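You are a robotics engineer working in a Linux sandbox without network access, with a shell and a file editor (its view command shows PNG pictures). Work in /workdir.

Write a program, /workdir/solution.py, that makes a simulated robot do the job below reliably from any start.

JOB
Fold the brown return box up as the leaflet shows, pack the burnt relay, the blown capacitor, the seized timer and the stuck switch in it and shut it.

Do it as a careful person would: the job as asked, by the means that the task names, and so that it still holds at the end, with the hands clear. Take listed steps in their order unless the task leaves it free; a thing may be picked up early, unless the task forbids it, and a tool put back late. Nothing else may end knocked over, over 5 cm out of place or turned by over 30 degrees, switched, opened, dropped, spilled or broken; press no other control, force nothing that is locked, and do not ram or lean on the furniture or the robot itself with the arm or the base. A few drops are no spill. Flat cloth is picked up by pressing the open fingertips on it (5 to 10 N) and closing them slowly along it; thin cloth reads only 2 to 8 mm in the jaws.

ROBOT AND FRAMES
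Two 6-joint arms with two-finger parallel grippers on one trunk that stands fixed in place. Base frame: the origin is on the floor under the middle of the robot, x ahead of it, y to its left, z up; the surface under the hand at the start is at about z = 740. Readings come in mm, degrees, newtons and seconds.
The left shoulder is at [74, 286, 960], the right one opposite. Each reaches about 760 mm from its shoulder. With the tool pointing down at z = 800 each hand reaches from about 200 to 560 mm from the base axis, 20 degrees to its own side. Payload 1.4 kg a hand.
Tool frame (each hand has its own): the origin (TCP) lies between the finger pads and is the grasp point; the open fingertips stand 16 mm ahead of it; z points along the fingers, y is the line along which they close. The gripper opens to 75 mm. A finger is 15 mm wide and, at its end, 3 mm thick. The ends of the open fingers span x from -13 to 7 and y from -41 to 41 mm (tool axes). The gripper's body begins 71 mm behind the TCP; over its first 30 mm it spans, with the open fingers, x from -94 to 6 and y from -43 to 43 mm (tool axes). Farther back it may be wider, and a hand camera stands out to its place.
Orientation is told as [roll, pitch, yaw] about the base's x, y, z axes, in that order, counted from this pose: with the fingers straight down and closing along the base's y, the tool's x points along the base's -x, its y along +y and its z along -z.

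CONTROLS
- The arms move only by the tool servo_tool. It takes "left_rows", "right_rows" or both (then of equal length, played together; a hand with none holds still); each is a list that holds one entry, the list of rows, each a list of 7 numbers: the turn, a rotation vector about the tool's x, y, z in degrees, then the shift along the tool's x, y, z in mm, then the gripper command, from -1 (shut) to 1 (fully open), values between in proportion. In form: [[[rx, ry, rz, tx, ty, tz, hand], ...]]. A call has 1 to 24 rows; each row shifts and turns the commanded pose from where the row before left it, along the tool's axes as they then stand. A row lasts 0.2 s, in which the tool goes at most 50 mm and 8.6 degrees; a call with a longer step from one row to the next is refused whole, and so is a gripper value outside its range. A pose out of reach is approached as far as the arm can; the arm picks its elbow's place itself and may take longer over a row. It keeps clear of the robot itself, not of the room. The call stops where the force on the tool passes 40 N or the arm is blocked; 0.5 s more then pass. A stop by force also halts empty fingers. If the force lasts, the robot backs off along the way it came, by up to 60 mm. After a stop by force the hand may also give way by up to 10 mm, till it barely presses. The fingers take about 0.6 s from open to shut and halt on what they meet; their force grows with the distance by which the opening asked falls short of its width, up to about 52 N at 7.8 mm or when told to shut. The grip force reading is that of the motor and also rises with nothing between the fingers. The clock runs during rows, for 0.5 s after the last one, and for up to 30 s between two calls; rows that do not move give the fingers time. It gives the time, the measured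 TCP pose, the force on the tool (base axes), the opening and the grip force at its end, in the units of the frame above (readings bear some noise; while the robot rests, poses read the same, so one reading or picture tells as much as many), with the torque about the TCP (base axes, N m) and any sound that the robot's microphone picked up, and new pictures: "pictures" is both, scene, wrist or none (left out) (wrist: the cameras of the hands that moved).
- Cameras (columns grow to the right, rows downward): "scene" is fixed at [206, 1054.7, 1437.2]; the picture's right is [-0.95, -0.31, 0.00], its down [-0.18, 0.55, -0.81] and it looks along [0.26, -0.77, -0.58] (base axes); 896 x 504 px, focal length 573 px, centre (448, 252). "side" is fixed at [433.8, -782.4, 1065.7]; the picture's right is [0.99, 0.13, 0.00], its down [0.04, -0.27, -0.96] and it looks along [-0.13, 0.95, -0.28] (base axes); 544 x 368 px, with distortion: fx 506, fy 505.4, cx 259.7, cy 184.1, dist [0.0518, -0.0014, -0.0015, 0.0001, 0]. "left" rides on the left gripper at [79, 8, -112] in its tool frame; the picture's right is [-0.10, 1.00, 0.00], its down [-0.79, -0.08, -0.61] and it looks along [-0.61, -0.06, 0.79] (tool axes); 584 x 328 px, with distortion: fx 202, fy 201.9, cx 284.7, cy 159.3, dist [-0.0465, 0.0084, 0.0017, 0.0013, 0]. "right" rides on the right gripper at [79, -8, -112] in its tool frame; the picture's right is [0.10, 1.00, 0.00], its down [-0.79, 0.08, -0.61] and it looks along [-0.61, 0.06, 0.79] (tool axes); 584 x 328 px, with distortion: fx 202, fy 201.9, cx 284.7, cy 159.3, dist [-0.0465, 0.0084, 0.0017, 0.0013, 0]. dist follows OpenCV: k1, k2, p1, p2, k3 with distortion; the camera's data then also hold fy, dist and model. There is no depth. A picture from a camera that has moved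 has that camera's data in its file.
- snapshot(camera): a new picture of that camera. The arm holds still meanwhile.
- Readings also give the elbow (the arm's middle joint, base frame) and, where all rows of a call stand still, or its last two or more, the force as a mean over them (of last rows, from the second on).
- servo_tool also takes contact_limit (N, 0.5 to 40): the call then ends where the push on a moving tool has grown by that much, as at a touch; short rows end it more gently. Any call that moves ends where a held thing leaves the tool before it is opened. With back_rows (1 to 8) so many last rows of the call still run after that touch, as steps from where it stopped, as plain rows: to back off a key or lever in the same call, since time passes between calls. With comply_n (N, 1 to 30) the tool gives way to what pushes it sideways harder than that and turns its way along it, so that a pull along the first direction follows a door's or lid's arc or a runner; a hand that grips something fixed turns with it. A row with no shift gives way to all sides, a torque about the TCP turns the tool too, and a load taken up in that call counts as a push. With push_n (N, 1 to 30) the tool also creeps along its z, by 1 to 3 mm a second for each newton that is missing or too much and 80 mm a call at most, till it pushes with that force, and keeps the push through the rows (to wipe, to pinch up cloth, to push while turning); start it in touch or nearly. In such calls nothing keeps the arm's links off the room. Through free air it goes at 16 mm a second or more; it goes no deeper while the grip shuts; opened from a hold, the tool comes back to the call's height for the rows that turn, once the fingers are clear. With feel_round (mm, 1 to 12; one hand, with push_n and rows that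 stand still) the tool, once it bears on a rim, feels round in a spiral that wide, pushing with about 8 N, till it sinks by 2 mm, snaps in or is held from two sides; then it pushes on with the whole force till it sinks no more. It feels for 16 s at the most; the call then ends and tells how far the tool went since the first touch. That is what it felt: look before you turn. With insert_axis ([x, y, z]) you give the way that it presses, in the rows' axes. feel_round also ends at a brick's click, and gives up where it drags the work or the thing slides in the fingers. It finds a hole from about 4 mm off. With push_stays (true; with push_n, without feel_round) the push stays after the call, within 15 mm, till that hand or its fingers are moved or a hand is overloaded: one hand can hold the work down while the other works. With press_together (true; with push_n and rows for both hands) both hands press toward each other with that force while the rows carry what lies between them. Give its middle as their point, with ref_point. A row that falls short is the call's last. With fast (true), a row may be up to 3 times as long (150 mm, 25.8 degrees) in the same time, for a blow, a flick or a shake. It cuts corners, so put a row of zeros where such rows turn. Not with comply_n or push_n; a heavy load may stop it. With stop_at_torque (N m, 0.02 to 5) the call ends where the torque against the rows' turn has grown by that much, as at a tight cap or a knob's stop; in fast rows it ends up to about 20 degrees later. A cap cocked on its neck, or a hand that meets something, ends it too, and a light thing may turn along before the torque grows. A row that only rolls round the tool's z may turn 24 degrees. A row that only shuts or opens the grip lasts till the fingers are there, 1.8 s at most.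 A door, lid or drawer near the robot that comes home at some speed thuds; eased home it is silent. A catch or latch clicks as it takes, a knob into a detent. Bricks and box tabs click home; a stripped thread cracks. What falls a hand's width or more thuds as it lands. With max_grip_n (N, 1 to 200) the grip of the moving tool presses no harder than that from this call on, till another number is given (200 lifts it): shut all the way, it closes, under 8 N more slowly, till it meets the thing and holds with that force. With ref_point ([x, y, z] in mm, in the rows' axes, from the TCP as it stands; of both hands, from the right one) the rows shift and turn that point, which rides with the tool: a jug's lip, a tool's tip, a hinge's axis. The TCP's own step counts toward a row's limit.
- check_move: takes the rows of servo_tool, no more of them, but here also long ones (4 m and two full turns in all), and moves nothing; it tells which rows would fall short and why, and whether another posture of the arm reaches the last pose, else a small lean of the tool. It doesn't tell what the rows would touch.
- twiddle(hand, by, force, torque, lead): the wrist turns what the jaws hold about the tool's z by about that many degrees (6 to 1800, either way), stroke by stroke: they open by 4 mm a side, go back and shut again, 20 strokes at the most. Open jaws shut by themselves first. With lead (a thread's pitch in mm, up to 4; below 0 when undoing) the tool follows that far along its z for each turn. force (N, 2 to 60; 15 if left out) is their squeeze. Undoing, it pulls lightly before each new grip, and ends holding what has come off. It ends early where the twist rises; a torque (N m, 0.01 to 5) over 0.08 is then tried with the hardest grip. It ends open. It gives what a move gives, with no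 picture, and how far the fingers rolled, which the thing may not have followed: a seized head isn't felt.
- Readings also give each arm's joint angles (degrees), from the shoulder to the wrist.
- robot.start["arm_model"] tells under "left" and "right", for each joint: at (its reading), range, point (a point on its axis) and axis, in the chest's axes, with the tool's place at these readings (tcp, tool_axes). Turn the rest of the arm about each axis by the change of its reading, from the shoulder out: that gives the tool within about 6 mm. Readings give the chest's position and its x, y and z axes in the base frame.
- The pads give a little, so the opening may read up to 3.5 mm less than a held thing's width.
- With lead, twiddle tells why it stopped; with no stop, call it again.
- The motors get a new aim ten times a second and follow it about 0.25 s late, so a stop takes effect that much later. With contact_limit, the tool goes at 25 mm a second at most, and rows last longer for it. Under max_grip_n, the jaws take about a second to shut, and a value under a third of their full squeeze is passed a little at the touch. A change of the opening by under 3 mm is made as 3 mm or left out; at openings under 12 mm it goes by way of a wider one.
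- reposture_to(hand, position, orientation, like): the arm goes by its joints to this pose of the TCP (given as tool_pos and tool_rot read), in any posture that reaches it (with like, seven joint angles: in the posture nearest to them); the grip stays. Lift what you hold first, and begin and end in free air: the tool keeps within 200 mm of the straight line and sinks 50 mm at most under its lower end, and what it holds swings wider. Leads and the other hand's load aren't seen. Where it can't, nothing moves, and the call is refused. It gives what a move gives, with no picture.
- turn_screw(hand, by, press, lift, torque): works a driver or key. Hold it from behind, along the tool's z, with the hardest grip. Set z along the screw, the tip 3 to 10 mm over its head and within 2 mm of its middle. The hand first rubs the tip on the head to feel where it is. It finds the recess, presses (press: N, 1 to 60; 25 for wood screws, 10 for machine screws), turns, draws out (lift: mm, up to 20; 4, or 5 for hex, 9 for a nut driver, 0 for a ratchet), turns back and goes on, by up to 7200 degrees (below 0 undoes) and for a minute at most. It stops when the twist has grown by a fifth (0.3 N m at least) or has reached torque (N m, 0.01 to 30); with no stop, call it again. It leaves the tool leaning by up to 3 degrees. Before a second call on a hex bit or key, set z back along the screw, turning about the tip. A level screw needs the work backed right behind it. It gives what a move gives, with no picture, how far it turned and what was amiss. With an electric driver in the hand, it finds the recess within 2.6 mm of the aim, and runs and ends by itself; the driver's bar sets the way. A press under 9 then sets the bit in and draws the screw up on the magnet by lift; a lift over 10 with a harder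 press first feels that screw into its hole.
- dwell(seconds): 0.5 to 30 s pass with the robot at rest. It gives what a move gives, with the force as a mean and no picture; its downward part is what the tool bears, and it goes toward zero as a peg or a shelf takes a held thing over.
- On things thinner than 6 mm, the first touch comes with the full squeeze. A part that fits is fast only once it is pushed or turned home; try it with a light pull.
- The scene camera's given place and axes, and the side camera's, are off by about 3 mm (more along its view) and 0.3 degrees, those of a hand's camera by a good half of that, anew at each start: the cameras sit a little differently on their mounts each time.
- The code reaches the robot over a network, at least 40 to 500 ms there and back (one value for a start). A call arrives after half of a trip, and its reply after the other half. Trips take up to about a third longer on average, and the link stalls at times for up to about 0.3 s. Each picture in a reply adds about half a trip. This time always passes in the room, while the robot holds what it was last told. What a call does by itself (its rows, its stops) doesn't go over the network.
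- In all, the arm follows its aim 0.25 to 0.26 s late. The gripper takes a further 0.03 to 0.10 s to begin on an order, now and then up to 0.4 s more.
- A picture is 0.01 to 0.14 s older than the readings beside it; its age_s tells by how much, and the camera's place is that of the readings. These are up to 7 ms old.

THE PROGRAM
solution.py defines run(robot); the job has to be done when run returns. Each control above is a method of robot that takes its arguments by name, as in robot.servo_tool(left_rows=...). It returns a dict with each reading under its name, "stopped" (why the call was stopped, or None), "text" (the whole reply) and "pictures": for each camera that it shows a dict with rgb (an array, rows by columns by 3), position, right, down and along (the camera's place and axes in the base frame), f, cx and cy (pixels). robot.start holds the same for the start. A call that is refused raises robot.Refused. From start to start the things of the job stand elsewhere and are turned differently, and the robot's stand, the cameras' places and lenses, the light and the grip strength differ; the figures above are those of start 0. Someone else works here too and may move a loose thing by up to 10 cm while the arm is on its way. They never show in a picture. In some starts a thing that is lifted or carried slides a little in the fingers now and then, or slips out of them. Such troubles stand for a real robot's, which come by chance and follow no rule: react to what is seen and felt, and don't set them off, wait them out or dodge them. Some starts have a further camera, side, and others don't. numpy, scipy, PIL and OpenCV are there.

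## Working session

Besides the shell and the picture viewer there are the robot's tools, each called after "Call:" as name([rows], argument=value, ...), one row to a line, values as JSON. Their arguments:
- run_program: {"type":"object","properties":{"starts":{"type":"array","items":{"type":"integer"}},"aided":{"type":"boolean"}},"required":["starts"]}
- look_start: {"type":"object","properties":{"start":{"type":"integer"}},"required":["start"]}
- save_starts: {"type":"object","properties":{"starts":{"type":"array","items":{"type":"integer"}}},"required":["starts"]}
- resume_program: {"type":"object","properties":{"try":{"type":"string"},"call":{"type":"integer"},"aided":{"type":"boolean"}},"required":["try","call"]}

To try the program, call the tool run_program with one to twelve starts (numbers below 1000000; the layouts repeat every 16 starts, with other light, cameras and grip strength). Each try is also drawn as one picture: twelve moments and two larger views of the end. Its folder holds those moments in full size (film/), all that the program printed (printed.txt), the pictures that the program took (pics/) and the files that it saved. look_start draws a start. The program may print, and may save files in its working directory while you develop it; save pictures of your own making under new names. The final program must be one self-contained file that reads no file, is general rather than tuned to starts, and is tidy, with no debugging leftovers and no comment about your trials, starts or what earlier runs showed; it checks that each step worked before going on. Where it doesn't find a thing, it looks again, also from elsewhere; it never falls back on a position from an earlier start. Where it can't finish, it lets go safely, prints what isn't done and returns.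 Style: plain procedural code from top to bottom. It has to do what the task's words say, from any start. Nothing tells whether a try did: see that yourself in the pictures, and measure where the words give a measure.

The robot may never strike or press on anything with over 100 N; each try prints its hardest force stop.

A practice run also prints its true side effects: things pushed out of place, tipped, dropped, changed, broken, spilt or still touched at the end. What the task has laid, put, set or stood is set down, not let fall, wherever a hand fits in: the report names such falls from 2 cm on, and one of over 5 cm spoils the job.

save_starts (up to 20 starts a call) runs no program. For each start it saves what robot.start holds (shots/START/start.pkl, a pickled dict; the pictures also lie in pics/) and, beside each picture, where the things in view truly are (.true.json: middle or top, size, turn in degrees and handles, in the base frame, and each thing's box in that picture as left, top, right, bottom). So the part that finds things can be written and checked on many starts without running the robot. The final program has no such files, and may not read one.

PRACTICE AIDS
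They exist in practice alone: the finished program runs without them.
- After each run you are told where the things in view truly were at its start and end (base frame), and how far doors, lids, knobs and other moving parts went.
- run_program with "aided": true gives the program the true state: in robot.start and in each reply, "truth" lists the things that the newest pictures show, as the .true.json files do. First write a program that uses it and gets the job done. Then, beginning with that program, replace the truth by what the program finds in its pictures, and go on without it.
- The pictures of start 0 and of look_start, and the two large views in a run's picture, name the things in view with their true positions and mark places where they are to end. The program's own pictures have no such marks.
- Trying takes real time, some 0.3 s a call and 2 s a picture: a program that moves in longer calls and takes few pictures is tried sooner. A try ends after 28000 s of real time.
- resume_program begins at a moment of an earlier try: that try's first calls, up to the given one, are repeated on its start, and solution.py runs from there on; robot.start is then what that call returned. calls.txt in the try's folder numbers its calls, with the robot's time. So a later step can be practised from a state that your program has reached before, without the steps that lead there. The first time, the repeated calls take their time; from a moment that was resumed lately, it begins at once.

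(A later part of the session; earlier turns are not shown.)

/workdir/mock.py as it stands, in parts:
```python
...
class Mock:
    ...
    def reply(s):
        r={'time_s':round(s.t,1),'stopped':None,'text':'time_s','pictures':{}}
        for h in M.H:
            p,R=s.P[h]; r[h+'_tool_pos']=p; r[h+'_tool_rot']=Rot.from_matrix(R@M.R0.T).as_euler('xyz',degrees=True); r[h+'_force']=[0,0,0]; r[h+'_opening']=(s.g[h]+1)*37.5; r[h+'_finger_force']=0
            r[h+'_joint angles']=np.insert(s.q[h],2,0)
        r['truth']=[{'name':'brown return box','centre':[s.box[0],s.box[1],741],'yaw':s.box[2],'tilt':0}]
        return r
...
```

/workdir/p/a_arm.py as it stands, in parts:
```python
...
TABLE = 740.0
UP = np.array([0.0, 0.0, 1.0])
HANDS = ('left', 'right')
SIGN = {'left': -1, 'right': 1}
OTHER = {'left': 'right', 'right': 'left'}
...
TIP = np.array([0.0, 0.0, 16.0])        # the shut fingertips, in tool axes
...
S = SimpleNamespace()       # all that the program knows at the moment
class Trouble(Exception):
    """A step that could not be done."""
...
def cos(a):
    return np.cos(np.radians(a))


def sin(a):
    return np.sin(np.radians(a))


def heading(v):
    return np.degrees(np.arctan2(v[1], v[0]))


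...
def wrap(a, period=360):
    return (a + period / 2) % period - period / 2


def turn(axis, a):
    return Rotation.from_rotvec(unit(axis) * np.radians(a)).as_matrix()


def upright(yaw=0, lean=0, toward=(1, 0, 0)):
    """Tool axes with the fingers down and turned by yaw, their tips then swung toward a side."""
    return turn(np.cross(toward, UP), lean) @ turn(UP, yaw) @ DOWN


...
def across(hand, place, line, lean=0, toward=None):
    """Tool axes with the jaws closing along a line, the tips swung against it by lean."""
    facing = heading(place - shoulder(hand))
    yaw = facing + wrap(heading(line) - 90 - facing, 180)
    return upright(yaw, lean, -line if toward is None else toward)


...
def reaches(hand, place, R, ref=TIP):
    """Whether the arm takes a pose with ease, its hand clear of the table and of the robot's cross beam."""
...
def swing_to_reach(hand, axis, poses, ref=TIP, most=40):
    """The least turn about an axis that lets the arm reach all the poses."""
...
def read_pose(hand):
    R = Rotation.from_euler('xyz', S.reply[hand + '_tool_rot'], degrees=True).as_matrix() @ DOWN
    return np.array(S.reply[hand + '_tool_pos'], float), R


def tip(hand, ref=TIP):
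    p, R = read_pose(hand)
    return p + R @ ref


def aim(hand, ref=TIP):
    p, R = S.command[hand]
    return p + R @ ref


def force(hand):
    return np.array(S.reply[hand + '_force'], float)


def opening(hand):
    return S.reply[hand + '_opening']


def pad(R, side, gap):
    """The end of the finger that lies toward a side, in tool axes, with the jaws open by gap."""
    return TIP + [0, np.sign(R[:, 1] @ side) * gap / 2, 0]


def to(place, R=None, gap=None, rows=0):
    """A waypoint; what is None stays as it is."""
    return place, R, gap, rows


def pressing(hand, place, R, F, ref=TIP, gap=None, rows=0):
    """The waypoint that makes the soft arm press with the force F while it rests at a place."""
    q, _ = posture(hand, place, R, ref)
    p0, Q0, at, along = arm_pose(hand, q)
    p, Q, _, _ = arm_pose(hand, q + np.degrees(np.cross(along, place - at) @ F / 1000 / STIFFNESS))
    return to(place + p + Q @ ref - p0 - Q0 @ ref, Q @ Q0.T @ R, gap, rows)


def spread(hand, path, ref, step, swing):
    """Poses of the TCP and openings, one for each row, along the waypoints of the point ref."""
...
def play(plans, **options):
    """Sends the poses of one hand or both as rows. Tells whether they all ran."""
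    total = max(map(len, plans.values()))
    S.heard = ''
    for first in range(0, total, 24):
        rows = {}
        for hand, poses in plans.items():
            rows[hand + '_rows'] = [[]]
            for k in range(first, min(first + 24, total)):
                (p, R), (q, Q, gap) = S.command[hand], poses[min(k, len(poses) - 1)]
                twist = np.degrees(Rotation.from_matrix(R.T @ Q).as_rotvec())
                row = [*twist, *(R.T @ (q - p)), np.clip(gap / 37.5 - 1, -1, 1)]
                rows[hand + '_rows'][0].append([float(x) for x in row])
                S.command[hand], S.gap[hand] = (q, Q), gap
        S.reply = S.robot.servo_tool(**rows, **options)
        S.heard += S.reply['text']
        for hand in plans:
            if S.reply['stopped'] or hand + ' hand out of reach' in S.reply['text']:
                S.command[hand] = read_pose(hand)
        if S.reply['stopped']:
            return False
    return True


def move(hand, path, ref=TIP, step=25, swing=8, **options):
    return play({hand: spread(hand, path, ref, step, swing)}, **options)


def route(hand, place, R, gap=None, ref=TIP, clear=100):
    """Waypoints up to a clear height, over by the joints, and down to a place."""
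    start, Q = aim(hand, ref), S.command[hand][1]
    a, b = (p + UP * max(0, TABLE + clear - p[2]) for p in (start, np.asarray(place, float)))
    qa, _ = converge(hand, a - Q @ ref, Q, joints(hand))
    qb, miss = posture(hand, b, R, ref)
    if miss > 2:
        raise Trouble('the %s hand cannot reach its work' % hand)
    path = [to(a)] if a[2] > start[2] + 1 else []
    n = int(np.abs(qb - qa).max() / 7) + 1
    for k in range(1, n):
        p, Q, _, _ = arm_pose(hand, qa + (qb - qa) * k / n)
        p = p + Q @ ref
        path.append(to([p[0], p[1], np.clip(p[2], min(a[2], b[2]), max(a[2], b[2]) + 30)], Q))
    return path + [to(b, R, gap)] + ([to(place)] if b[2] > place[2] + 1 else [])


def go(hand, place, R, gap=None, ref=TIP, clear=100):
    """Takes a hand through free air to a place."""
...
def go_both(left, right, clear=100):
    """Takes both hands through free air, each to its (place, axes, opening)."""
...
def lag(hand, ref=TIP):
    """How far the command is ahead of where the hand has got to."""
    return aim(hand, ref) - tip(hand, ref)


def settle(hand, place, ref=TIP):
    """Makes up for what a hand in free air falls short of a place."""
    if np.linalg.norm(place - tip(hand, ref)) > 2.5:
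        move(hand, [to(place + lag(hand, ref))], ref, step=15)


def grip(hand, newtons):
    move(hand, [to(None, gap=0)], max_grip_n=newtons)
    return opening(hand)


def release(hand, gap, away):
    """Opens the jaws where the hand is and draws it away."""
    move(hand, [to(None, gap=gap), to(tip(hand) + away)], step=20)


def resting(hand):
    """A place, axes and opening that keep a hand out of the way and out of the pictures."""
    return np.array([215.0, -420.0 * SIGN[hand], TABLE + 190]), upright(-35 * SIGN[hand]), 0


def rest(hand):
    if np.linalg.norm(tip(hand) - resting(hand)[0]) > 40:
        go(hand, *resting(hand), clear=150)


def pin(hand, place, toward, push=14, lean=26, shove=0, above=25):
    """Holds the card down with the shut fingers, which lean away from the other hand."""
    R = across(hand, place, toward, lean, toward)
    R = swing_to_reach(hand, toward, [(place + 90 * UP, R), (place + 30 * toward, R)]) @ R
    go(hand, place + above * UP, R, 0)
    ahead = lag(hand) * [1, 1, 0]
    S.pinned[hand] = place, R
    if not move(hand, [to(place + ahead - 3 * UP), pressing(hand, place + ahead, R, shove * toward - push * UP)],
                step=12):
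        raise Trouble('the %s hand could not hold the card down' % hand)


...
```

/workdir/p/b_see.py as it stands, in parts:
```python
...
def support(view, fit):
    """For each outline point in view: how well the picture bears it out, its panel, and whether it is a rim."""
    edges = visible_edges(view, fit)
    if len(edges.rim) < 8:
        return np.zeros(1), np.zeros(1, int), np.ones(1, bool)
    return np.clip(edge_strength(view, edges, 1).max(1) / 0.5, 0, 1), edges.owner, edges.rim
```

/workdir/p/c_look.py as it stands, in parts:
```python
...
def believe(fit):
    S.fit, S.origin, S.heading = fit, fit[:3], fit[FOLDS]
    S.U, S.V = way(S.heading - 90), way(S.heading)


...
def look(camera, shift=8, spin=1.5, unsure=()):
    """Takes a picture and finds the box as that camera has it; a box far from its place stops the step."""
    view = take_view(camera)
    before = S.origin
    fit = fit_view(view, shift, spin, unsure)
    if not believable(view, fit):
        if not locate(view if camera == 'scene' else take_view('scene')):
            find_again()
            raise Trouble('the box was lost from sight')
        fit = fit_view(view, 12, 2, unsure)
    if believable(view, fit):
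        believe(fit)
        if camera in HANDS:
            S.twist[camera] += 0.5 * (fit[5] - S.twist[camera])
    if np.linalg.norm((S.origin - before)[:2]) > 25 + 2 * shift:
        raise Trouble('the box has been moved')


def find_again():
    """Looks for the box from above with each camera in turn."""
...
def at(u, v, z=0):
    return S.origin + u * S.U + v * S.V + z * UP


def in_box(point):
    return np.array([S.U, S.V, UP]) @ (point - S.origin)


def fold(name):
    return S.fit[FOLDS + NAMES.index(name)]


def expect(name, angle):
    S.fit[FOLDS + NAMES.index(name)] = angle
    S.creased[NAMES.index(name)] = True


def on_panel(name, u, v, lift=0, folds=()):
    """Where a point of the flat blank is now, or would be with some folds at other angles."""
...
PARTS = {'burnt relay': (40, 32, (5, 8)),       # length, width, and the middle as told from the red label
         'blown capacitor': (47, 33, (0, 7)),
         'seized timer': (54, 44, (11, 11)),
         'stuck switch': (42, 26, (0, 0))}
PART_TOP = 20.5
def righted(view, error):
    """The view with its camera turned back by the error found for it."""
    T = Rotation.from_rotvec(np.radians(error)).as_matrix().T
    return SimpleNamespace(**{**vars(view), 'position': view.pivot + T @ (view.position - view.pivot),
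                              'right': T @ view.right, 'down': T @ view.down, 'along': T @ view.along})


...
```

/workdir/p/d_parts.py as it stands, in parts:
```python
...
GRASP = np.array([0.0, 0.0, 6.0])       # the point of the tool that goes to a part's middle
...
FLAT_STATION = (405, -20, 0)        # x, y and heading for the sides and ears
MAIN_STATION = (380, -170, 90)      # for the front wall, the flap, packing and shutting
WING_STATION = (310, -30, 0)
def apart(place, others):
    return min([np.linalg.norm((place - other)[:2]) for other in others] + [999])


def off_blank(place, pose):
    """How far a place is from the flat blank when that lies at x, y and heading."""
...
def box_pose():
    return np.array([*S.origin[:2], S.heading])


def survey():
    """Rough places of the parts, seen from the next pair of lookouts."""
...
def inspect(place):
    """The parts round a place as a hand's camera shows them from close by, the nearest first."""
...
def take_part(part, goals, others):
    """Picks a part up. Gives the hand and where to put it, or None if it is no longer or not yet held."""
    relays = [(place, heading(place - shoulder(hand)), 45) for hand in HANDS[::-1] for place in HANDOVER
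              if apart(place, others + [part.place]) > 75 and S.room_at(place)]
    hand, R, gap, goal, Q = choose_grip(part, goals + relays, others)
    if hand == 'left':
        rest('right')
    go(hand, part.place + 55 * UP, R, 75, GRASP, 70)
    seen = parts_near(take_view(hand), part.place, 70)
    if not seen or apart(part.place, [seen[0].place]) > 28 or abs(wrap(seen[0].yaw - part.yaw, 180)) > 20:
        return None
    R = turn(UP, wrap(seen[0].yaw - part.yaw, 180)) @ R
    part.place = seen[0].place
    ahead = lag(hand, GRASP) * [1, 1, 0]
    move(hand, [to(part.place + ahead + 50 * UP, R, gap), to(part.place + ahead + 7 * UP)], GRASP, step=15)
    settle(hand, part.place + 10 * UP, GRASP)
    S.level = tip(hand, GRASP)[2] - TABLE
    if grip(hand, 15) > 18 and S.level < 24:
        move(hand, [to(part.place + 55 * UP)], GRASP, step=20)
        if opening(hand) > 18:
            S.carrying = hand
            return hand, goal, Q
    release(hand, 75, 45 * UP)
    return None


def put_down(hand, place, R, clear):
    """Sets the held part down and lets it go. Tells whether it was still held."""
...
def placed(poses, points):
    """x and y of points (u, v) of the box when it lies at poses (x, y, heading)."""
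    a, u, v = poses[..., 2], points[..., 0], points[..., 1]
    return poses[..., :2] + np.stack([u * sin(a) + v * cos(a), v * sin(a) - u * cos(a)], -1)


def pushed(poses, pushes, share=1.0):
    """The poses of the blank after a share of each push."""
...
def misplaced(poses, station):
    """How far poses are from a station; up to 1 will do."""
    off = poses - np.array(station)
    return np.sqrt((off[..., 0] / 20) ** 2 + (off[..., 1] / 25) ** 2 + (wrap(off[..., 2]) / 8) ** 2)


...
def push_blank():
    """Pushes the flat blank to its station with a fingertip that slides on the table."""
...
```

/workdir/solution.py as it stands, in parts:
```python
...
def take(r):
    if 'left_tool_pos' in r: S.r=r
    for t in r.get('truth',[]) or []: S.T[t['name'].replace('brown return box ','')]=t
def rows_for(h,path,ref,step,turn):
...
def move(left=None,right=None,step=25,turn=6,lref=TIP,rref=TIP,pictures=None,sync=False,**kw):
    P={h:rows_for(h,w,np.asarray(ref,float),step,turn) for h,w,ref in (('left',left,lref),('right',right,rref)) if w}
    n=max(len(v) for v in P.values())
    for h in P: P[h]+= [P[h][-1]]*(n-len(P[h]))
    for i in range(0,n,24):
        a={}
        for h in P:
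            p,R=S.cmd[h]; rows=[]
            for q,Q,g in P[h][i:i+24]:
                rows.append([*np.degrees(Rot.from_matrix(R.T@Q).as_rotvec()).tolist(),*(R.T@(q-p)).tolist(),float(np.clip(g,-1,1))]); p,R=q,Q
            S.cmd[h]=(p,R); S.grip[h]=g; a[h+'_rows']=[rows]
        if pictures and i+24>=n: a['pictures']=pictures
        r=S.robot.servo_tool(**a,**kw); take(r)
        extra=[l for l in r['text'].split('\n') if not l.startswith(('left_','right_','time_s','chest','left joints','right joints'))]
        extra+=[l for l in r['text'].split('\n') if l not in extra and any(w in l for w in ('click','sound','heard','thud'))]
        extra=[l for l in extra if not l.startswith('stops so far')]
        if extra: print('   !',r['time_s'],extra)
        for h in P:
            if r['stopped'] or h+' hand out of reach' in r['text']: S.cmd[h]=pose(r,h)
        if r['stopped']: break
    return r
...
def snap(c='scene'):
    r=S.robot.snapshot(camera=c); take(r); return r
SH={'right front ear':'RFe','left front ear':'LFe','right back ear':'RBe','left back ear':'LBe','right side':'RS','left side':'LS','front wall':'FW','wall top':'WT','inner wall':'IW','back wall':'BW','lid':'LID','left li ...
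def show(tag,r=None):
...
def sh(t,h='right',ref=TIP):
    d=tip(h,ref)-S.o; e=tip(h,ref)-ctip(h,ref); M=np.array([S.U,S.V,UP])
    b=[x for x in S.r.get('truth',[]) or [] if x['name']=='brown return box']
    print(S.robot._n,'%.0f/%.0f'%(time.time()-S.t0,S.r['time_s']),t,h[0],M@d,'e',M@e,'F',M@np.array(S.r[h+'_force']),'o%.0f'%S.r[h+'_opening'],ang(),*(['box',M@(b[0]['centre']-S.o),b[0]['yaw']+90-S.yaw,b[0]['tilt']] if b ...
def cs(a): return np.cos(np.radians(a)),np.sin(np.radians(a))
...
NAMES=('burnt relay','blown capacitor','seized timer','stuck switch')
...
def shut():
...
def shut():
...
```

```bash
cd /workdir; python3 - <<'E'
import re
s=open('p/a_arm.py').read()
i=s.index("def pin(hand, place, toward")
s=s[:i]+'''def pin(hand, place, R, push=14, shove=0):
    """Holds the card down with the shut fingers, which stand over the place."""
    ahead = lag(hand) * [1, 1, 0]
    S.pinned[hand] = place, R
    if not move(hand, [to(place + ahead + 15 * UP), to(place + ahead - 3 * UP),
                       pressing(hand, place + ahead, R, shove - push * UP)], step=12):
        raise Trouble('the %s hand could not hold the card down' % hand)


def unpin(hand):
    if hand in S.pinned:
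        place, R = S.pinned.pop(hand)
        move(hand, [to(tip(hand) - 5 * UP, R), to(place + 100 * UP)])
'''
s=s.replace("""    S.heard = ''
    for first""","""    for first""").replace("""        S.heard += S.reply['text']
""","""        S.clicks += S.reply['text'].count('click')
""")
s=s.replace("""    start, Q = aim(hand, ref), S.command[hand][1]
""","""    start, Q = aim(hand, ref), S.command[hand][1]
    if np.linalg.norm((start - place)[:2]) < 30 and np.trace(Q.T @ R) > 2.8:
        return [to(place, R, gap)]
""")
open('p/a_arm.py','w').write(s)
s=open('p/c_look.py').read()
s=s.replace("""        raise Trouble('the box has been moved')
""","""        raise Trouble('the box has been moved')
    return view
""")
open('p/c_look.py','w').write(s)
s=open('p/d_parts.py').read()
s=s.replace("S.carrying = hand\n","S.carrying = hand, part.place, R\n")
open('p/d_parts.py','w').write(s)
E
cat > p/e_fold.py <<'E'


# ---------------------------------------------------------------- ways of handling the card

def crease(middle, out, up=UP):
    """A crease by a point of it, the way out along its flat panel, and the way in which that folds."""
    return SimpleNamespace(middle=middle, out=out, up=up, axis=np.cross(out, up), swing=np.eye(3))


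def ray(K, a):
    return K.out * cos(a) + K.up * sin(a)


def arc(K, a, r):
    return K.middle + r * ray(K, a)


def polar(K, point):
    x, y = np.array([K.out, K.up]) @ (point - K.middle)
    return wrap(heading((x, y)) - 90) + 90, np.hypot(x, y)


def poise(hand, u, v, toward, work, lean=26, above=60):
    """Brings a hand over a point that it is to hold down, and the other to its place, axes and opening for work."""
    place = at(u, v, 3)
    R = across(hand, place, toward, lean, toward)
    R = swing_to_reach(hand, toward, [(place + 90 * UP, R), (place + 30 * toward, R)]) @ R
    go_both(**{hand: (place + above * UP, R, 0), OTHER[hand]: work})
    look(hand)
    return at(u, v, 3), R


def take_wall(hand, u, v, R, newtons):
    """Grips a side wall. Gives the tool axes that it is held with."""
    before = S.heading
    go(hand, at(u, v, 28) - 50 * R[:, 2], R, 40)
    look(hand)
    place, R = at(u, v, 28), turn(UP, S.heading - before) @ R
    ahead = lag(hand)
    move(hand, [to(place + ahead - 35 * R[:, 2], R), to(place + ahead)], step=15)
    settle(hand, place)
    if not 0.8 < grip(hand, newtons) < 5 or tip(hand)[2] > place[2] + 10:
        raise Trouble('the %s hand missed the side wall' % hand)
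    return R


def walls_up():
    return [side for side in HANDS[::-1] if fold(side + ' side') > 70]


def slide(station):
    """Draws the box over the table by a side wall."""
    for hand, side, v in product(HANDS[::-1], walls_up(), (0, -35, 35)):
        point, R = np.array([91.5 * SIGN[side], v]), across(hand, at(91.5 * SIGN[side], v), S.U)
        path = sliding_path(point, R, station)
        if all(reaches(hand, place + z * UP, Q) for place, Q in path for z in (0, 60)):
            break
    else:
        raise Trouble('the box is out of reach')
    rest(OTHER[hand])
    path = sliding_path(point, take_wall(hand, *point, R, 30), station)
    ahead = lag(hand) * UP
    move(hand, [to(place + ahead, Q) for place, Q in path[1:]], step=16, swing=5)
    settle(hand, path[-1][0])
    held = opening(hand) > 0.8
    release(hand, 30, 55 * UP)
    believe(np.r_[station[:2], S.fit[2:FOLDS], station[2], S.fit[FOLDS + 1:]])
    if not held:
        raise Trouble('the box slipped from the %s hand' % hand)
    look(hand, 14, 5)


def sliding_path(point, R, station):
    """Places and axes for a hand that holds a point (u, v) of the box while that goes to a station."""
    change = station - box_pose()
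    change[2] = wrap(change[2])
    return [(np.array([*placed(box_pose() + k * change, point), S.origin[2] + 28]), turn(UP, k * change[2]) @ R)
            for k in np.linspace(0, 1, 7)]


def bring(station):
    """Gets the box to a station unless it is there."""
    for _ in range(3):
        if misplaced(box_pose(), station) < 1.5:
            return
        slide(station) if walls_up() else push_blank()
    raise Trouble('the box would not go into place')


def finger(hand, K, a):
    """Tool axes for pushing a panel over with the shut fingers when it stands at an angle."""
    return K.swing @ across(hand, K.middle, K.out, np.interp(a, [25, 70], [48, 30]))


def sweeping_start(hand, K, length, pitch=0):
    """Sets the swing that a hand needs all through folding a panel. Gives the place, axes and opening to start at."""
    K.swing = turn((0, -1, 0), pitch)
    poses = [(arc(K, a, length + r), finger(hand, K, a)) for a, r in ((8, 25), (45, 70), (100, 0), (160, 25))]
    K.swing = swing_to_reach(hand, K.out, poses) @ K.swing
    return arc(K, 0, length + 28) + 65 * UP, finger(hand, K, 0), 0


def get_under(hand, K, length, angle):
    """Feels for the table beside a panel, then puts the shut fingertips under its edge."""
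    R, spot = finger(hand, K, 0), arc(K, 0, length + 22) + lag(hand) * [1, 1, 0]
    move(hand, [to(spot + 15 * UP), pressing(hand, spot, R, -4 * UP)], step=14)
    K.middle[2] = tip(hand)[2]
    move(hand, [pressing(hand, arc(K, max(angle - 20, 0), length - 10), R, -K.out - 0.5 * UP)], step=12)


def sweep(hand, K, length, peak, press=0):
    """Pushes a panel round its crease to an angle, presses it flat if told to, and lets it come back."""
    extra = 0
    for _ in range(12):
        a, r = polar(K, tip(hand))
        if a > peak - 6 or r > length + 8:
            break
        goal, r = a + min(36, 0.7 * (peak - a) + 3), np.clip(r, length - 18, length - 8)
        move(hand, [pressing(hand, arc(K, b, r), finger(hand, K, b), (200 / r + extra) * ray(K, b + 90) - 2.5 * ray(K, b))
                    for b in (a + (goal - a) / 2, goal)], step=20)
        extra += 1.5 * (polar(K, tip(hand))[0] < a + 0.4 * (goal - a))
    a, r = polar(K, tip(hand))
    R = finger(hand, K, a)
    if press and a > peak - 15:
        a = 165
        move(hand, [pressing(hand, arc(K, a, min(r, length - 10)), R, -press * UP)], step=12)
    back = 0.42 * a
    move(hand, [to(arc(K, b, length - 10), R) for b in np.linspace(a, back, 5)]
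         + [to(arc(K, back, length + 25)), to(arc(K, back, length + 25) + 40 * UP)], step=20)


def rock(end):
    """Gives the front wall (end -1) or the back wall (1) its first bend by rocking the tray over that crease."""
    for hand, s in product(HANDS[::-1], (-1, 1)):
        R = turn(S.U, 24 * end) @ across(hand, at(91.5 * s, 35 * end), S.U)
        if all(reaches(hand, *rocked(91.5 * s, end, R, a)) for a in (-20, 0, 58)):
            break
    else:
        raise Trouble('the box is out of reach')
    rest(OTHER[hand])
    R = take_wall(hand, 91.5 * s, 35 * end, R, 50)
    move(hand, [pressing(hand, *rocked(91.5 * s, end, R, a), -9 * min(1, a / 14) * UP) for a in (14, 28, 42, 55)], step=20)
    move(hand, [to(*rocked(91.5 * s, end, R, a)) for a in (36, 18, 0)], step=20)
    release(hand, 30, -55 * R[:, 2])


def rocked(u, end, R, a):
    T, pivot = turn(S.U, -a * end), at(0, 81.6 * end)
    return pivot + T @ (at(u, 35 * end, 28) - pivot), T @ R


# ---------------------------------------------------------------- the sides and their ears

def tilt_by_edge(hand, K, R):
    """Lifts the flat blank by its edge, which clings to a finger's pad."""
    look(hand)
    K.middle = at(-91.5 * SIGN[hand], 20)
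    ref = pad(R, K.out, 70)
    spot = arc(K, 0, 246) + lag(hand) * [1, 1, 0]
    move(hand, [to(spot + 15 * UP), pressing(hand, spot, R, -4 * UP, ref)], ref, step=14)
    K.middle[2] = tip(hand, ref)[2]
    move(hand, [pressing(hand, arc(K, 0, 232), R, -n * K.out - 4 * UP, ref) for n in (3, 6)], ref, step=10)
    r = polar(K, tip(hand, ref))[1]
    for angles in ((0, 3, 6, 10), (16, 24, 32, 41, 50), (38, 26, 14)):
        move(hand, [pressing(hand, arc(K, a, r), turn(K.axis, 0.8 * a) @ R, ray(K, a + 90) - 6 * ray(K, a), ref)
                    for a in angles], ref, step=16)
        if polar(K, tip(hand, ref))[1] < r - 15:
            break
    move(hand, [to(arc(K, 12, r + 22), R), to(arc(K, 12, r + 22) + 50 * UP)], ref)


def tilt_by_wall(hand, K, R):
    """Lifts the blank by the side wall that stands."""
    R = take_wall(hand, 91.5 * SIGN[hand], 20, R, 30)
    K.middle = at(-91.5 * SIGN[hand], 20)
    start, r = polar(K, tip(hand))
    move(hand, [to(arc(K, start + a, r), turn(K.axis, 0.6 * a) @ R) for a in (10, 20, 31, 42, 53, 38, 24, 10)], step=18)
    release(hand, 30, 50 * UP)


def bend_side(side):
    """Gives a side wall its first bend: one hand holds it down, the other tilts the rest of the blank up."""
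    s, hand = SIGN[side], OTHER[side]
    K = crease(at(91.5 * s, 20), -s * S.U)
    R = across(hand, at(-120 * s, 20), K.out, 0 if walls_up() else 16)
    work = (at(-91.5 * s, 20, 78), R, 40) if walls_up() else (at(-120 * s, 20, 60), R, 70)
    pin(side, *poise(side, 116 * s, 20, K.out, work, 35, 45), 20, 3 * K.out)
    (tilt_by_wall if walls_up() else tilt_by_edge)(hand, K, R)
    unpin(side)
    expect(side + ' side', 18)
    look(side, 14, 4, [(side + ' side', 0, 36)])


def raise_side(side):
    s, holder, name = SIGN[side], OTHER[side], side + ' side'
    bring(FLAT_STATION)
    if fold(name) < 10:
        bend_side(side)
    if fold(name) < 10:
        raise Trouble('the %s did not bend' % name)
    K = crease(at(91.5 * s, 0, 1.5), s * S.U)
    pin(holder, *poise(holder, -40 * s, 0, K.out, sweeping_start(side, K, 49)), 22, 2 * K.out)
    look(side)
    K.middle = at(91.5 * s, 0, 1.5)
    get_under(side, K, 49, fold(name))
    sweep(side, K, 49, 135, 20)
    expect(name, 90)
    for end in ('front', 'back'):
        expect('%s %s ear' % (side, end), -35)
    look(side, unsure=[(name, 10, 106), (side + ' front ear', -60, 10), (side + ' back ear', -60, 10)])
    unpin(holder)
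    if fold(name) < 82:
        raise Trouble('the %s does not stand' % name)


def ear_crease(s, end):
    return crease(at(91.5 * s, 78.3 * end, 28), end * S.V, -s * S.U)


def ear_axes(K, a):
    return turn(K.axis, a) @ upright(S.heading)


def swing_ear(hand, K, start):
    """Grips an ear and turns it inward."""
    R, ahead = ear_axes(K, max(start, -30)), lag(hand)
    move(hand, [to(arc(K, start, 38) + ahead + 35 * UP, R, 50), to(arc(K, start, 38) + ahead)], step=15)
    if 0.8 < grip(hand, 25) < 5:
        move(hand, [pressing(hand, arc(K, a, 38), ear_axes(K, a), 1.5 * ray(K, a + 90))
                    for a in np.linspace(max(start, -30), 74, 8)[1:]], step=12)
    release(hand, 30, 45 * UP)


def pinch_ear(hand, K, start, lead):
    """Pushes an ear on round with one finger, and pinches it flat against its side wall."""
    R = ear_axes(K, 0)
    ref = pad(R, K.up, 60)
    path = [pressing(hand, arc(K, a, 38) + lead * max(sin(a), 0) * K.out - 3 * UP, R, (a > start) * 1.2 * ray(K, a + 90), ref)
            for a in np.linspace(start, 130, 7)]
    move(hand, [to(path[0][0] + 45 * UP, R, 60)], ref, step=30)
    move(hand, path, ref, step=14)
    flat = K.middle - 31 * K.out + 2 * K.up - 3 * UP
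    move(hand, [to(flat + lag(hand) * [0.5, 0.5, 0], R, 0, 5), to(None, rows=2)], max_grip_n=30)
    away = flat + 8 * K.up + (42 + lead) * K.out
    move(hand, [to(flat + 8 * K.up + 6 * K.out, R, 50, 3), to(away), to(away + 50 * UP)], step=18)


def fold_ear(side, end):
    s, holder, name = SIGN[side], OTHER[side], side + (' back ear' if end > 0 else ' front ear')
    bring(FLAT_STATION)
    K = ear_crease(s, end)
    work = arc(K, fold(name), 38) + 48 * UP, ear_axes(K, np.clip(fold(name), -30, 0)), 50
    pin(holder, *poise(holder, -42 * s, -25 * end, s * S.U, work))
    look(side, unsure=[(name, -60, 100)])
    if fold(name) < 10:
        swing_ear(side, ear_crease(s, end), fold(name))
        expect(name, 30)
        look(side, unsure=[(name, -60, 100)])
    if fold(name) >= 5:
        pinch_ear(side, ear_crease(s, end), fold(name) - 35, 8 if end > 0 else 22)
        expect(name, 88)
        look(side, unsure=[(name, -60, 100)])
    unpin(holder)
    if fold(name) < 80:
        raise Trouble('the %s does not stay in' % name)


# ---------------------------------------------------------------- the front wall

def straddling(K, v, z, gap, lean, push, down, rows=0):
    """A waypoint with the right hand's outer fingertip at v and z from the front crease, pushing in and down."""
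    place = K.middle - v * K.out + (z - 1.5) * UP + gap / 2 * (UP * sin(lean) - K.out * cos(lean))
    return pressing('right', place, across('right', K.middle, K.out, lean), -push * K.out - down * UP, TIP, gap, rows)


def roll_front():
    """Stands the front wall up and rolls the inner wall down over the ears, between the fingers."""
    K = crease(at(0, -81.7, 1.5), -S.V)
    R = across('right', K.middle, K.out, 50)
    pin('left', *poise('left', 0, 25, K.out, (arc(K, 0, 130) + 70 * UP, R, 0), 30, 70), 20, 3 * K.out)
    look('right', unsure=[('front wall', 0, 60)])
    if fold('front wall') < 6:
        raise Trouble('the front wall did not bend')
    K = crease(at(0, -81.7, 1.5), -S.V)
    get_under('right', K, 102, min(fold('front wall'), 30) + 8)
    move('right', [pressing('right', arc(K, a, np.interp(a, [45, 70], [93, 86])), R, 1.8 * ray(K, a + 90) - (a < 50) * 1.5 * ray(K, a))
                   for a in range(20, 71, 10)], step=14)
    move('right', [straddling(K, *pose) for pose in (
        (-60, 40, 56, 50, 1.5, 0, 4), (-36, 44, 56, 50, 2, 0), (-18, 42, 56, 50, 3, 1), (-3, 36, 56, 50, 4, 2),
        (-3, 36, 50, 25, 4, 4), (-3, 35, 44, 0, 3, 5))], step=10)
    for z, down in ((24, 7), (12, 5), (12, 9), (12, 14)):
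        if tip('right')[2] > K.middle[2] + 15:
            move('right', [straddling(K, -3, z, 44, 0, 1.5, down)], step=6, max_grip_n=200)
    for gap in (37, 31, 26, 21, 16, 10):
        move('right', [straddling(K, -3, 12, gap, 0, 1, 0, 2)])
    for name, angle in (('front wall', 52), ('wall top', 56), ('inner wall', 32)):
        expect(name, angle)
    if not 6.5 < grip('right', 25) < 12:
        raise Trouble('the inner wall did not roll in')
    for name in ('front wall', 'wall top', 'inner wall', 'left front ear', 'right front ear'):
        expect(name, 90)
    wall = tip('right') * [1, 1, 0] + (K.middle[2] + 22) * UP
    release('right', 22, wall - tip('right'))
    unpin('left')
    return wall


def seat_tabs(wall):
    """Holds the doubled wall lightly and pushes it down till both tabs have clicked, then presses its top square."""
    R = across('right', wall, S.V)
    for u, push in ((0, 30), (0, 35), (40, 33), (-40, 33)):
        if S.clicks < 2:
            move('right', [to(wall + u * S.U + lag('right'), R)], step=15)
            grip('right', 8)
            ahead = lag('right') * [1, 1, 0]
            move('right', [pressing('right', tip('right') + ahead - 0.25 * push * UP, R, -push * UP)], step=5)
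            move('right', [to(tip('right') + ahead, R), to(None, gap=22)], step=15)
    if S.clicks < 2:
        raise Trouble('the tabs did not click into their slots')
    top, R = wall + 2 * S.V + 30 * UP, across('right', wall, S.U)
    move('right', [to(wall + 50 * UP), to(top + 18 * UP, R, 40)])
    settle('right', top + 12 * UP)
    ahead = lag('right') * [1, 1, 0]
    move('right', [to(top + ahead), pressing('right', top + ahead, R, -34 * UP)], step=5)
    move('right', [to(top + ahead, R), to(top + 45 * UP)], step=20)


def fold_front():
    bring(MAIN_STATION)
    if fold('front wall') < 10:
        rock(-1)
        expect('front wall', 22)
    S.clicks = 0
    seat_tabs(roll_front())
    look('right', 14, 4)


# ---------------------------------------------------------------- the lid

def bend_back():
    """Bends the back wall a little, so that the lid floats over the table."""
    bring(MAIN_STATION)
    rock(1)
    expect('back wall', 16)
    expect('lid', 2)
    look('right', 14, 4, [('back wall', 0, 36)])
    if fold('back wall') < 6:
        raise Trouble('the back wall did not bend')


def fold_on_lid(hand, name, u, v, out, length, peak, press, pitch):
    """Gets under a panel of the floating lid, holds the lid down with the other hand and folds the panel."""
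    holder = OTHER[hand]
    K = crease(at(u, v, 1.5), out)
    held = poise(holder, 0, 200, out, sweeping_start(hand, K, length, pitch), above=85)
    look(hand)
    K.middle = at(u, v, 1.5)
    get_under(hand, K, length, 0)
    pin(holder, *held)
    if fold(name) < 15:
        move(hand, [pressing(hand, arc(K, 0, length - 5), finger(hand, K, 0), -3 * out - UP)], step=12)
        K.middle += np.clip(polar(K, tip(hand))[1] - length + 5, -10, 10) * out
    sweep(hand, K, length, peak, press)
    unpin(holder)
    expect(name, 97 if press else 50)
    look(hand, 14, 4, [('back wall', 0, 36), (name, 0, 112)])


def fold_wing(side):
    bring(WING_STATION)
    fold_on_lid(side, side + ' wing', 86.7 * SIGN[side], 220, SIGN[side] * S.U, 42, 135, 11, 18)
    if fold(side + ' wing') < 89:
        raise Trouble('the %s wing does not stand' % side)


def fold_flap():
    """Folds the flap only so far that it stays springy and will hold the lid shut."""
    bring(MAIN_STATION)
    fold_on_lid('left', 'flap', 0, 283.7, S.V, 40, 96, 0, 0)
    if fold('flap') < 32:
        raise Trouble('the flap did not fold')


def behind_lid(wall, lid, r, off):
    """The point off the lid's outer face, r from its crease, with the back wall and the lid at these angles."""
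    return on_panel('lid', 0, 130.4 + r, -off, {'back wall': wall, 'lid': lid})


def raise_back():
    bring(MAIN_STATION)
    R = across('left', at(0, 200), S.V, 50)
    pin('right', *poise('right', 0, -35, S.V, (at(0, 350, 90), R, 0), 30, 75))
    look('left', unsure=[('back wall', 0, 56)])
    wall, lid = fold('back wall'), fold('lid')
    under = behind_lid(wall, lid, 125, 18)
    under[2] = max(under[2], TABLE + 3)
    move('left', [to(under + 70 * S.V), to(under)], step=20)
    move('left', [to(behind_lid(wall + (90 - wall) * k, lid, 120, 12 - 9 * k)) for k in (0.2, 0.4, 0.6, 0.8, 1)]
         + [to(behind_lid(90, *point)) for point in ((lid, 120, 25), (0, 25, 25), (0, 20, 3), (0, 20, -18))], step=20)
    move('left', [to(at(0, 150, 80)), to(at(0, 280, 90))])
    unpin('right')
    expect('back wall', 44)
    expect('lid', 12)
    look('right', 14, 4, [('back wall', 10, 70), ('lid', 0, 36)])
    if fold('back wall') < 28:
        raise Trouble('the back wall did not come up')


# ---------------------------------------------------------------- packing and shutting

SLOTS = ((38, 32), (-38, 32), (38, -27), (-38, -27))


def in_tray(place):
    return np.all(np.abs(in_box(place)[:2]) < (90, 80))


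def parts_in_box():
    """Where in the box the right hand's camera sees parts."""
    go('right', at(-10, -15, 95), upright(0, 5), 75)
    view = look('right')
    return [in_box(part.place) for part in parts_near(righted(view, S.fit[3:6]), S.origin, 100, PART_TOP + 3)
            if in_tray(part.place)]


def pack_part(part):
    slot = max(SLOTS, key=lambda slot: min(apart(np.array([*slot, 0]), S.packed), 50))
    goal = at(*slot, 3)
    taken = take_part(part, [(goal, S.heading - 90, 25)], S.spots)
    if taken and taken[1] is goal:
        hand, _, R = taken
        go(hand, at(*slot, S.level + 65), R, None, GRASP, S.level + 65)
        look(hand)
        if put_down(hand, at(*slot, 3), R, 0):
            S.packed.append(np.array([*slot, 0]))
    elif taken and put_down(*taken, 75):
        S.spots.append(taken[1])
    else:
        S.spots.append(part.place)


def pack():
    bring(MAIN_STATION)
    rest('left')
    S.room_at = lambda place: off_blank(place, box_pose()) > 40
    S.spots, S.parked, S.surveys = S.spots + S.parked, [], 0
    for _ in range(20):
        if S.spots and len(S.packed) < len(PARTS):
            seen = [part for part in inspect(S.spots.pop()) if not in_tray(part.place)]
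            if seen:
                S.spots = [spot for spot in S.spots if apart(spot, [seen[0].place]) > 30]
                pack_part(seen[0])
            continue
        S.packed = parts_in_box()
        if len(S.packed) >= len(PARTS):
            return
        S.spots = [spot for spot in survey() if not in_tray(spot)]
    raise Trouble('only %d of the parts are in the box' % len(S.packed))


def by_hinge(ahead, above):
    return at(0, 81.5 - ahead, 50.4 + above)


def move_both(left, right, left_ref, right_ref, step):
    play({'left': spread('left', left, left_ref, step, 8), 'right': spread('right', right, right_ref, step, 8)})


def shut_lid():
    """The left hand's open jaws bring the back wall up and the lid down; the right hand tucks the flap in."""
    bring(MAIN_STATION)
    L, R = across('left', at(0, 80), S.V, 38), across('right', at(0, -80), -S.V, 60)
    low, high = pad(L, S.V, 75), pad(R, S.V, 34)
    go_both((at(0, 270, 70), L, 75), (at(0, -140, 75), R, 0))
    look('right', unsure=[('back wall', 20, 90), ('lid', 0, 80)])
    stop = at(0, -87, 28) + lag('right')
    look('left')
    back = at(0, 83, 30)
    move_both([to(back + 125 * S.V)], [to(stop - 25 * S.V), to(stop)], low, TIP, 15)
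    move_both([pressing('left', back + v * S.V, L, -2.5 * S.V - down * UP, low, rows=3) for v, down in ((90, 0), (55, 0), (25, 1), (0, 2))],
              [pressing('right', stop, R, 2 * S.V, rows=6)], low, TIP, 14)
    back = tip('left', low)
    move_both([pressing('left', back, L, -S.V - 2.2 * UP, low)], [to(stop, R, rows=2), to(stop - 60 * S.V + 30 * UP),
                                                                  to(stop - 50 * S.V + 95 * UP, R, 34)], low, TIP, 25)
    expect('back wall', 90)
    expect('lid', 66)
    look('right', unsure=[('lid', 46, 82), ('flap', 26, 100)])
    back, ahead = tip('left', low), lag('right', high)
    move('right', [to(on_panel('flap', 0, 283.7 + 25, lift) + ahead) for lift in (-22, -2)], high, step=12)
    tuck = ((160.7, 30.5, 1, 2), (153.7, 22, 4.5, 1), (146, 20, 7, 1), (146, 20, 9, 1))
    move_both([pressing('left', back, L, -(1 + push) * S.V - 2 * UP, low, rows=4) for _, _, push, _ in tuck],
              [pressing('right', by_hinge(x, z), R, push * S.V - down * UP, high, rows=4) for x, z, push, down in tuck],
              low, high, 12)
    L = across('left', at(0, 80), S.V, 25)
    move_both([pressing('left', back, L, -8 * S.V - 4 * UP, low, rows=5)],
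              [pressing('right', by_hinge(146, 5), R, 7 * S.V - 2 * UP, high, rows=5)], low, high, 12)
    move_both([pressing('left', back, L, -2 * S.V - 6 * UP, low, rows=4)],
              [to(by_hinge(160, 10), R, rows=4), to(by_hinge(200, 25)), to(by_hinge(190, 70))], low, high, 15)
    R = across('right', at(0, -55), S.V, 25, S.V)
    go('right', at(0, -55, 95), R, 0, clear=0)
    pin('right', at(0, -55, 53), R, 15)
    move('left', [to(back + 5 * S.V, L), to(back + 40 * S.V + 60 * UP)], low, step=15)
    move('right', [to(tip('right'), R), to(at(0, -55, 70))], step=8)
    unpin('right')
    S.reply = S.robot.dwell(seconds=2)
    expect('lid', 90)
    expect('flap', 88)
    look('right', 14, 4, [('lid', 30, 94), ('back wall', 50, 92)])
    if fold('lid') + fold('back wall') < 174:
        expect('flap', 55)
        raise Trouble('the lid does not stay shut')


# ---------------------------------------------------------------- the job

STEPS = [('clear the table', clear_table),
         ('raise the left side', raise_side, 'left'), ('raise the right side', raise_side, 'right'),
         ('fold in the right front ear', fold_ear, 'right', -1), ('fold in the right back ear', fold_ear, 'right', 1),
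         ('fold in the left front ear', fold_ear, 'left', -1), ('fold in the left back ear', fold_ear, 'left', 1),
         ('fold the front wall', fold_front), ('bend the back wall', bend_back),
         ('fold the right wing', fold_wing, 'right'), ('fold the left wing', fold_wing, 'left'),
         ('fold the flap', fold_flap), ('raise the back wall', raise_back),
         ('pack the parts', pack), ('shut the lid', shut_lid)]


def begin(robot):
    S.robot, S.reply = robot, robot.start
    S.command = {hand: read_pose(hand) for hand in HANDS}
    S.gap = {hand: opening(hand) for hand in HANDS}
    S.twist, S.pinned, S.carrying = dict.fromkeys(HANDS, 0), {}, None
    S.creased = np.zeros(len(PANELS), bool)
    S.spots, S.parked, S.packed, S.surveys, S.clicks = [], [], [], 0, 0
    believe(np.r_[430, 130, TABLE, np.zeros(3 + len(PANELS))])


def let_go():
    """Sets down what is carried, and draws both hands back from the box."""
    if S.carrying:
        S.spots.append(S.carrying[1])
        put_down(*S.carrying, 85)
    for hand in sorted(HANDS, key=lambda hand: hand in S.pinned):
        if hand in S.pinned:
            unpin(hand)
        elif tip(hand)[2] < TABLE + 70:
            S.command[hand] = read_pose(hand)
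            release(hand, np.clip(opening(hand) + 12, 25, 75), -70 * read_pose(hand)[1][:, 2])


def carry_out(what, step, *arguments):
    """Does a step, and starts it anew after trouble. Tells whether it got done."""
    for attempt in range(4):
        try:
            if attempt:
                let_go()
                find_again()
            step(*arguments)
            return True
        except (Trouble, S.robot.Refused) as trouble:
            print('Trouble when trying to %s: %s.' % (what, trouble))
    return False


def run(robot):
    begin(robot)
    todo = list(STEPS)
    while todo and carry_out(*todo[0]):
        todo.pop(0)
    try:
        let_go()
        for hand in HANDS:
            rest(hand)
    except (Trouble, robot.Refused) as trouble:
        print('The hands could not be drawn back: %s.' % trouble)
    print('Not done: %s.' % ', '.join(step[0] for step in todo) if todo else 'The box is folded, packed and shut.')
E
cat > p/z_debug.py <<'E'


# ================================================================ DEVELOPMENT ONLY
import sys, time, pickle, base64, zlib, traceback
np.set_printoptions(precision=1, suppress=True, linewidth=250)
D = SimpleNamespace(t0=time.time(), file=open('log.txt', 'a'), T={}, looks=0, step='', n=0)
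SHORT = {'right front ear': 'RFe', 'left front ear': 'LFe', 'right back ear': 'RBe', 'left back ear': 'LBe', 'right side': 'RS',
         'left side': 'LS', 'front wall': 'FW', 'wall top': 'WT', 'inner wall': 'IW', 'back wall': 'BW', 'lid': 'LID',
         'left lid wing': 'LW', 'right lid wing': 'RW', 'lid flap': 'FL', 'left wing': 'LW', 'right wing': 'RW', 'flap': 'FL'}
def log(*a):
    print(*a, file=D.file, flush=True)
def truth_line(r):
    T = {t['name'].replace('brown return box ', ''): t for t in r.get('truth') or []}
    D.T.update(T)
    s = ' '.join('%s=%.0f' % (SHORT[k], t['now']) for k, t in T.items() if k in SHORT and abs(t['now']) > 1.5)
    b = T.get('brown return box')
    return s + (' box(%.0f,%.0f,%.0f,%.0f t%s)' % (*b['centre'], b['yaw'] + 90, b['tilt']) if b else '')
def iv(v):
    return '(' + ','.join('%.0f' % x for x in v) + ')'
class Proxy:
    def __init__(s, robot):
        s.r, s.start, s.Refused = robot, robot.start, robot.Refused
    def __getattr__(s, name):
        def call(**a):
            names = [f.name for f in traceback.extract_stack()[:-1]]
            names = [n for n in names[names.index('run_debug') + 1:] if n not in ('play', 'move', 'carry_out', 'look_debug', 'run_plain', '<listcomp>')]
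            if name == 'servo_tool' and any(n in names[-1:] for n in PICS):
                a['pictures'] = 'wrist'
            r = getattr(s.r, name)(**a)
            D.n += 1
            old, S.reply = S.reply, r
            if name == 'servo_tool':
                M = np.array([S.U, S.V, UP])
                hands = [h for h in HANDS if h + '_rows' in a]
                extra = [l[:230] for l in r['text'].split('\n') if not l.startswith(('left_', 'right_', 'time_s', 'chest', 'left joints', 'right joints', 'stops so far', 'picture'))]
                log(getattr(s.r, '_n', D.n), '%.0f/%.0f' % (time.time() - D.t0, r['time_s']), '>'.join(names[-2:]), 'r%d' % len(a[hands[0] + '_rows'][0]),
                    *['%s%s e%s F%s o%.0f' % (h[0].upper(), iv(in_box(tip(h))), iv(-M @ lag(h)), iv(M @ force(h)), opening(h)) for h in hands],
                    truth_line(r) if 'pictures' in a else '', *(['\n      !!', extra] if extra else []))
            elif name == 'snapshot':
                log(getattr(s.r, '_n', D.n), '%.0f/%.0f' % (time.time() - D.t0, r['time_s']), '>'.join(names[-3:-1]), a['camera'], 'TRUE', truth_line(r))
                D.shot = r
                pickle.dump((a['camera'], r, state()), open('shot%03d.pkl' % getattr(s.r, '_n', D.n), 'wb'))
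            S.reply = old
            return r
        return call
def state():
    return pickle.loads(pickle.dumps({k: v for k, v in vars(S).items() if k not in ('robot', 'reply', 'room_at')}))
def fit_line():
    return ' '.join('%s=%.0f' % (SHORT[n], fold(n)) for n in NAMES[1:] if abs(fold(n)) > 1.5) + ' box(%.0f,%.0f,%.0f,%.0f) err%s' % (*S.origin, S.heading, S.fit[3:6])
_look, _locate, _carry_out, _parts_near, _spot_parts, _plan_push = look, locate, carry_out, parts_near, spot_parts, plan_push
def look_debug(camera, shift=8, spin=1.5, unsure=()):
    t = time.process_time()
    try:
        view = _look(camera, shift, spin, unsure)
        good, _, rim = support(view, S.fit)
        log('        FIT', fit_line(), 'good %.2f of %d' % (good[rim].mean(), rim.sum()), [shift, spin, list(unsure)] if unsure else '', 'cpu %.1f' % (time.process_time() - t))
        return view
    except Trouble:
        log('        FIT failed', fit_line(), [shift, spin, list(unsure)])
        raise
look = look_debug
def locate(view, *a):
    found = _locate(view, *a)
    log('        LOCATE', view.camera, found, fit_line())
    return found
def true_parts():
    return ' '.join('%s%s' % (k.split()[1][:3], iv([*t['centre'], t['yaw'], t['tilt']])) for k, t in D.T.items() if k in PARTS)
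def parts_near(*a):
    parts = _parts_near(*a)
    log('        PARTS', *['%s%s' % (p.name.split()[1][:3], iv([*p.place[:2], p.yaw, 10 * p.score])) for p in parts], '| TRUE', true_parts())
    return parts
def spot_parts(*a):
    spots = _spot_parts(*a)
    log('        SPOTS', *[iv(p[:2]) for p in spots], '| TRUE', true_parts())
    return spots
def plan_push(pushes):
    t = time.process_time()
    push = _plan_push(pushes)
    log('        PUSH', push, '->', pushed(box_pose(), push), 'cpu %.1f' % (time.process_time() - t))
    return push
def carry_out(what, *a):
    k = [s[0] for s in ALL_STEPS].index(what)
    n = getattr(S.robot.r, '_n', D.n)
    log('=====', k, what, 'after call', n)
    pickle.dump(state(), open('state%02d.pkl' % k, 'wb'))
    t = S.reply['time_s']
    done = _carry_out(what, *a)
    D.step += '%d:%s/%.0fs%s ' % (k, n, S.reply['time_s'] - t, '' if done else ' FAILED')
    return done
_print = print
def print(*a, **k):
    _print(*a, **k)
    if 'file' not in k:
        log('#####', *a)
ALL_STEPS = list(STEPS)
run_plain, _begin = run, begin
def begin(robot):
    _begin(robot)
    truth_line(robot.start)
    if RESUME:
        vars(S).update(pickle.loads(zlib.decompress(base64.b64decode(RESUME))))
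        S.room_at = lambda place: True
def run_debug(robot):
    STEPS[:] = ALL_STEPS[FIRST:LAST + 1]
    try:
        run_plain(Proxy(robot))
    except Exception:
        print(traceback.format_exc()[-900:])
    print(D.step, 'real %.0f' % (time.time() - D.t0))
run = run_debug
E
cat > build.py <<'E'
"""build.py [final | first last [try_dir] [pics=a,b]]"""
import sys, base64, zlib
src=''.join(open(f'/workdir/p/{f}.py').read() for f in ('a_arm','b_see','c_look','d_parts','e_fold'))
args=[a for a in sys.argv[1:] if '=' not in a]; opts=dict(a.split('=') for a in sys.argv[1:] if '=' in a)
if args[:1]!=['final']:
    first,last=(int(args[0]),int(args[1])) if args else (0,99)
    res=base64.b64encode(zlib.compress(open(f'/workdir/runs/{args[2]}/state{first:02d}.pkl','rb').read())).decode() if len(args)>2 else ''
    src+=open('/workdir/p/z_debug.py').read()+f"FIRST, LAST, PICS, RESUME = {first}, {last}, {opts['pics'].split(',') if 'pics' in opts else []}, {res!r}\n"
    if 'extra' in opts: src+=open(opts['extra']).read()
open(opts.get('out','/workdir/solution.py'),'w').write(src); compile(src,'solution.py','exec'); print(len(src.split('\n')),'lines')
E
python3 build.py 0 99 out=/tmp/sol.py
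```

```text
1742 lines
```

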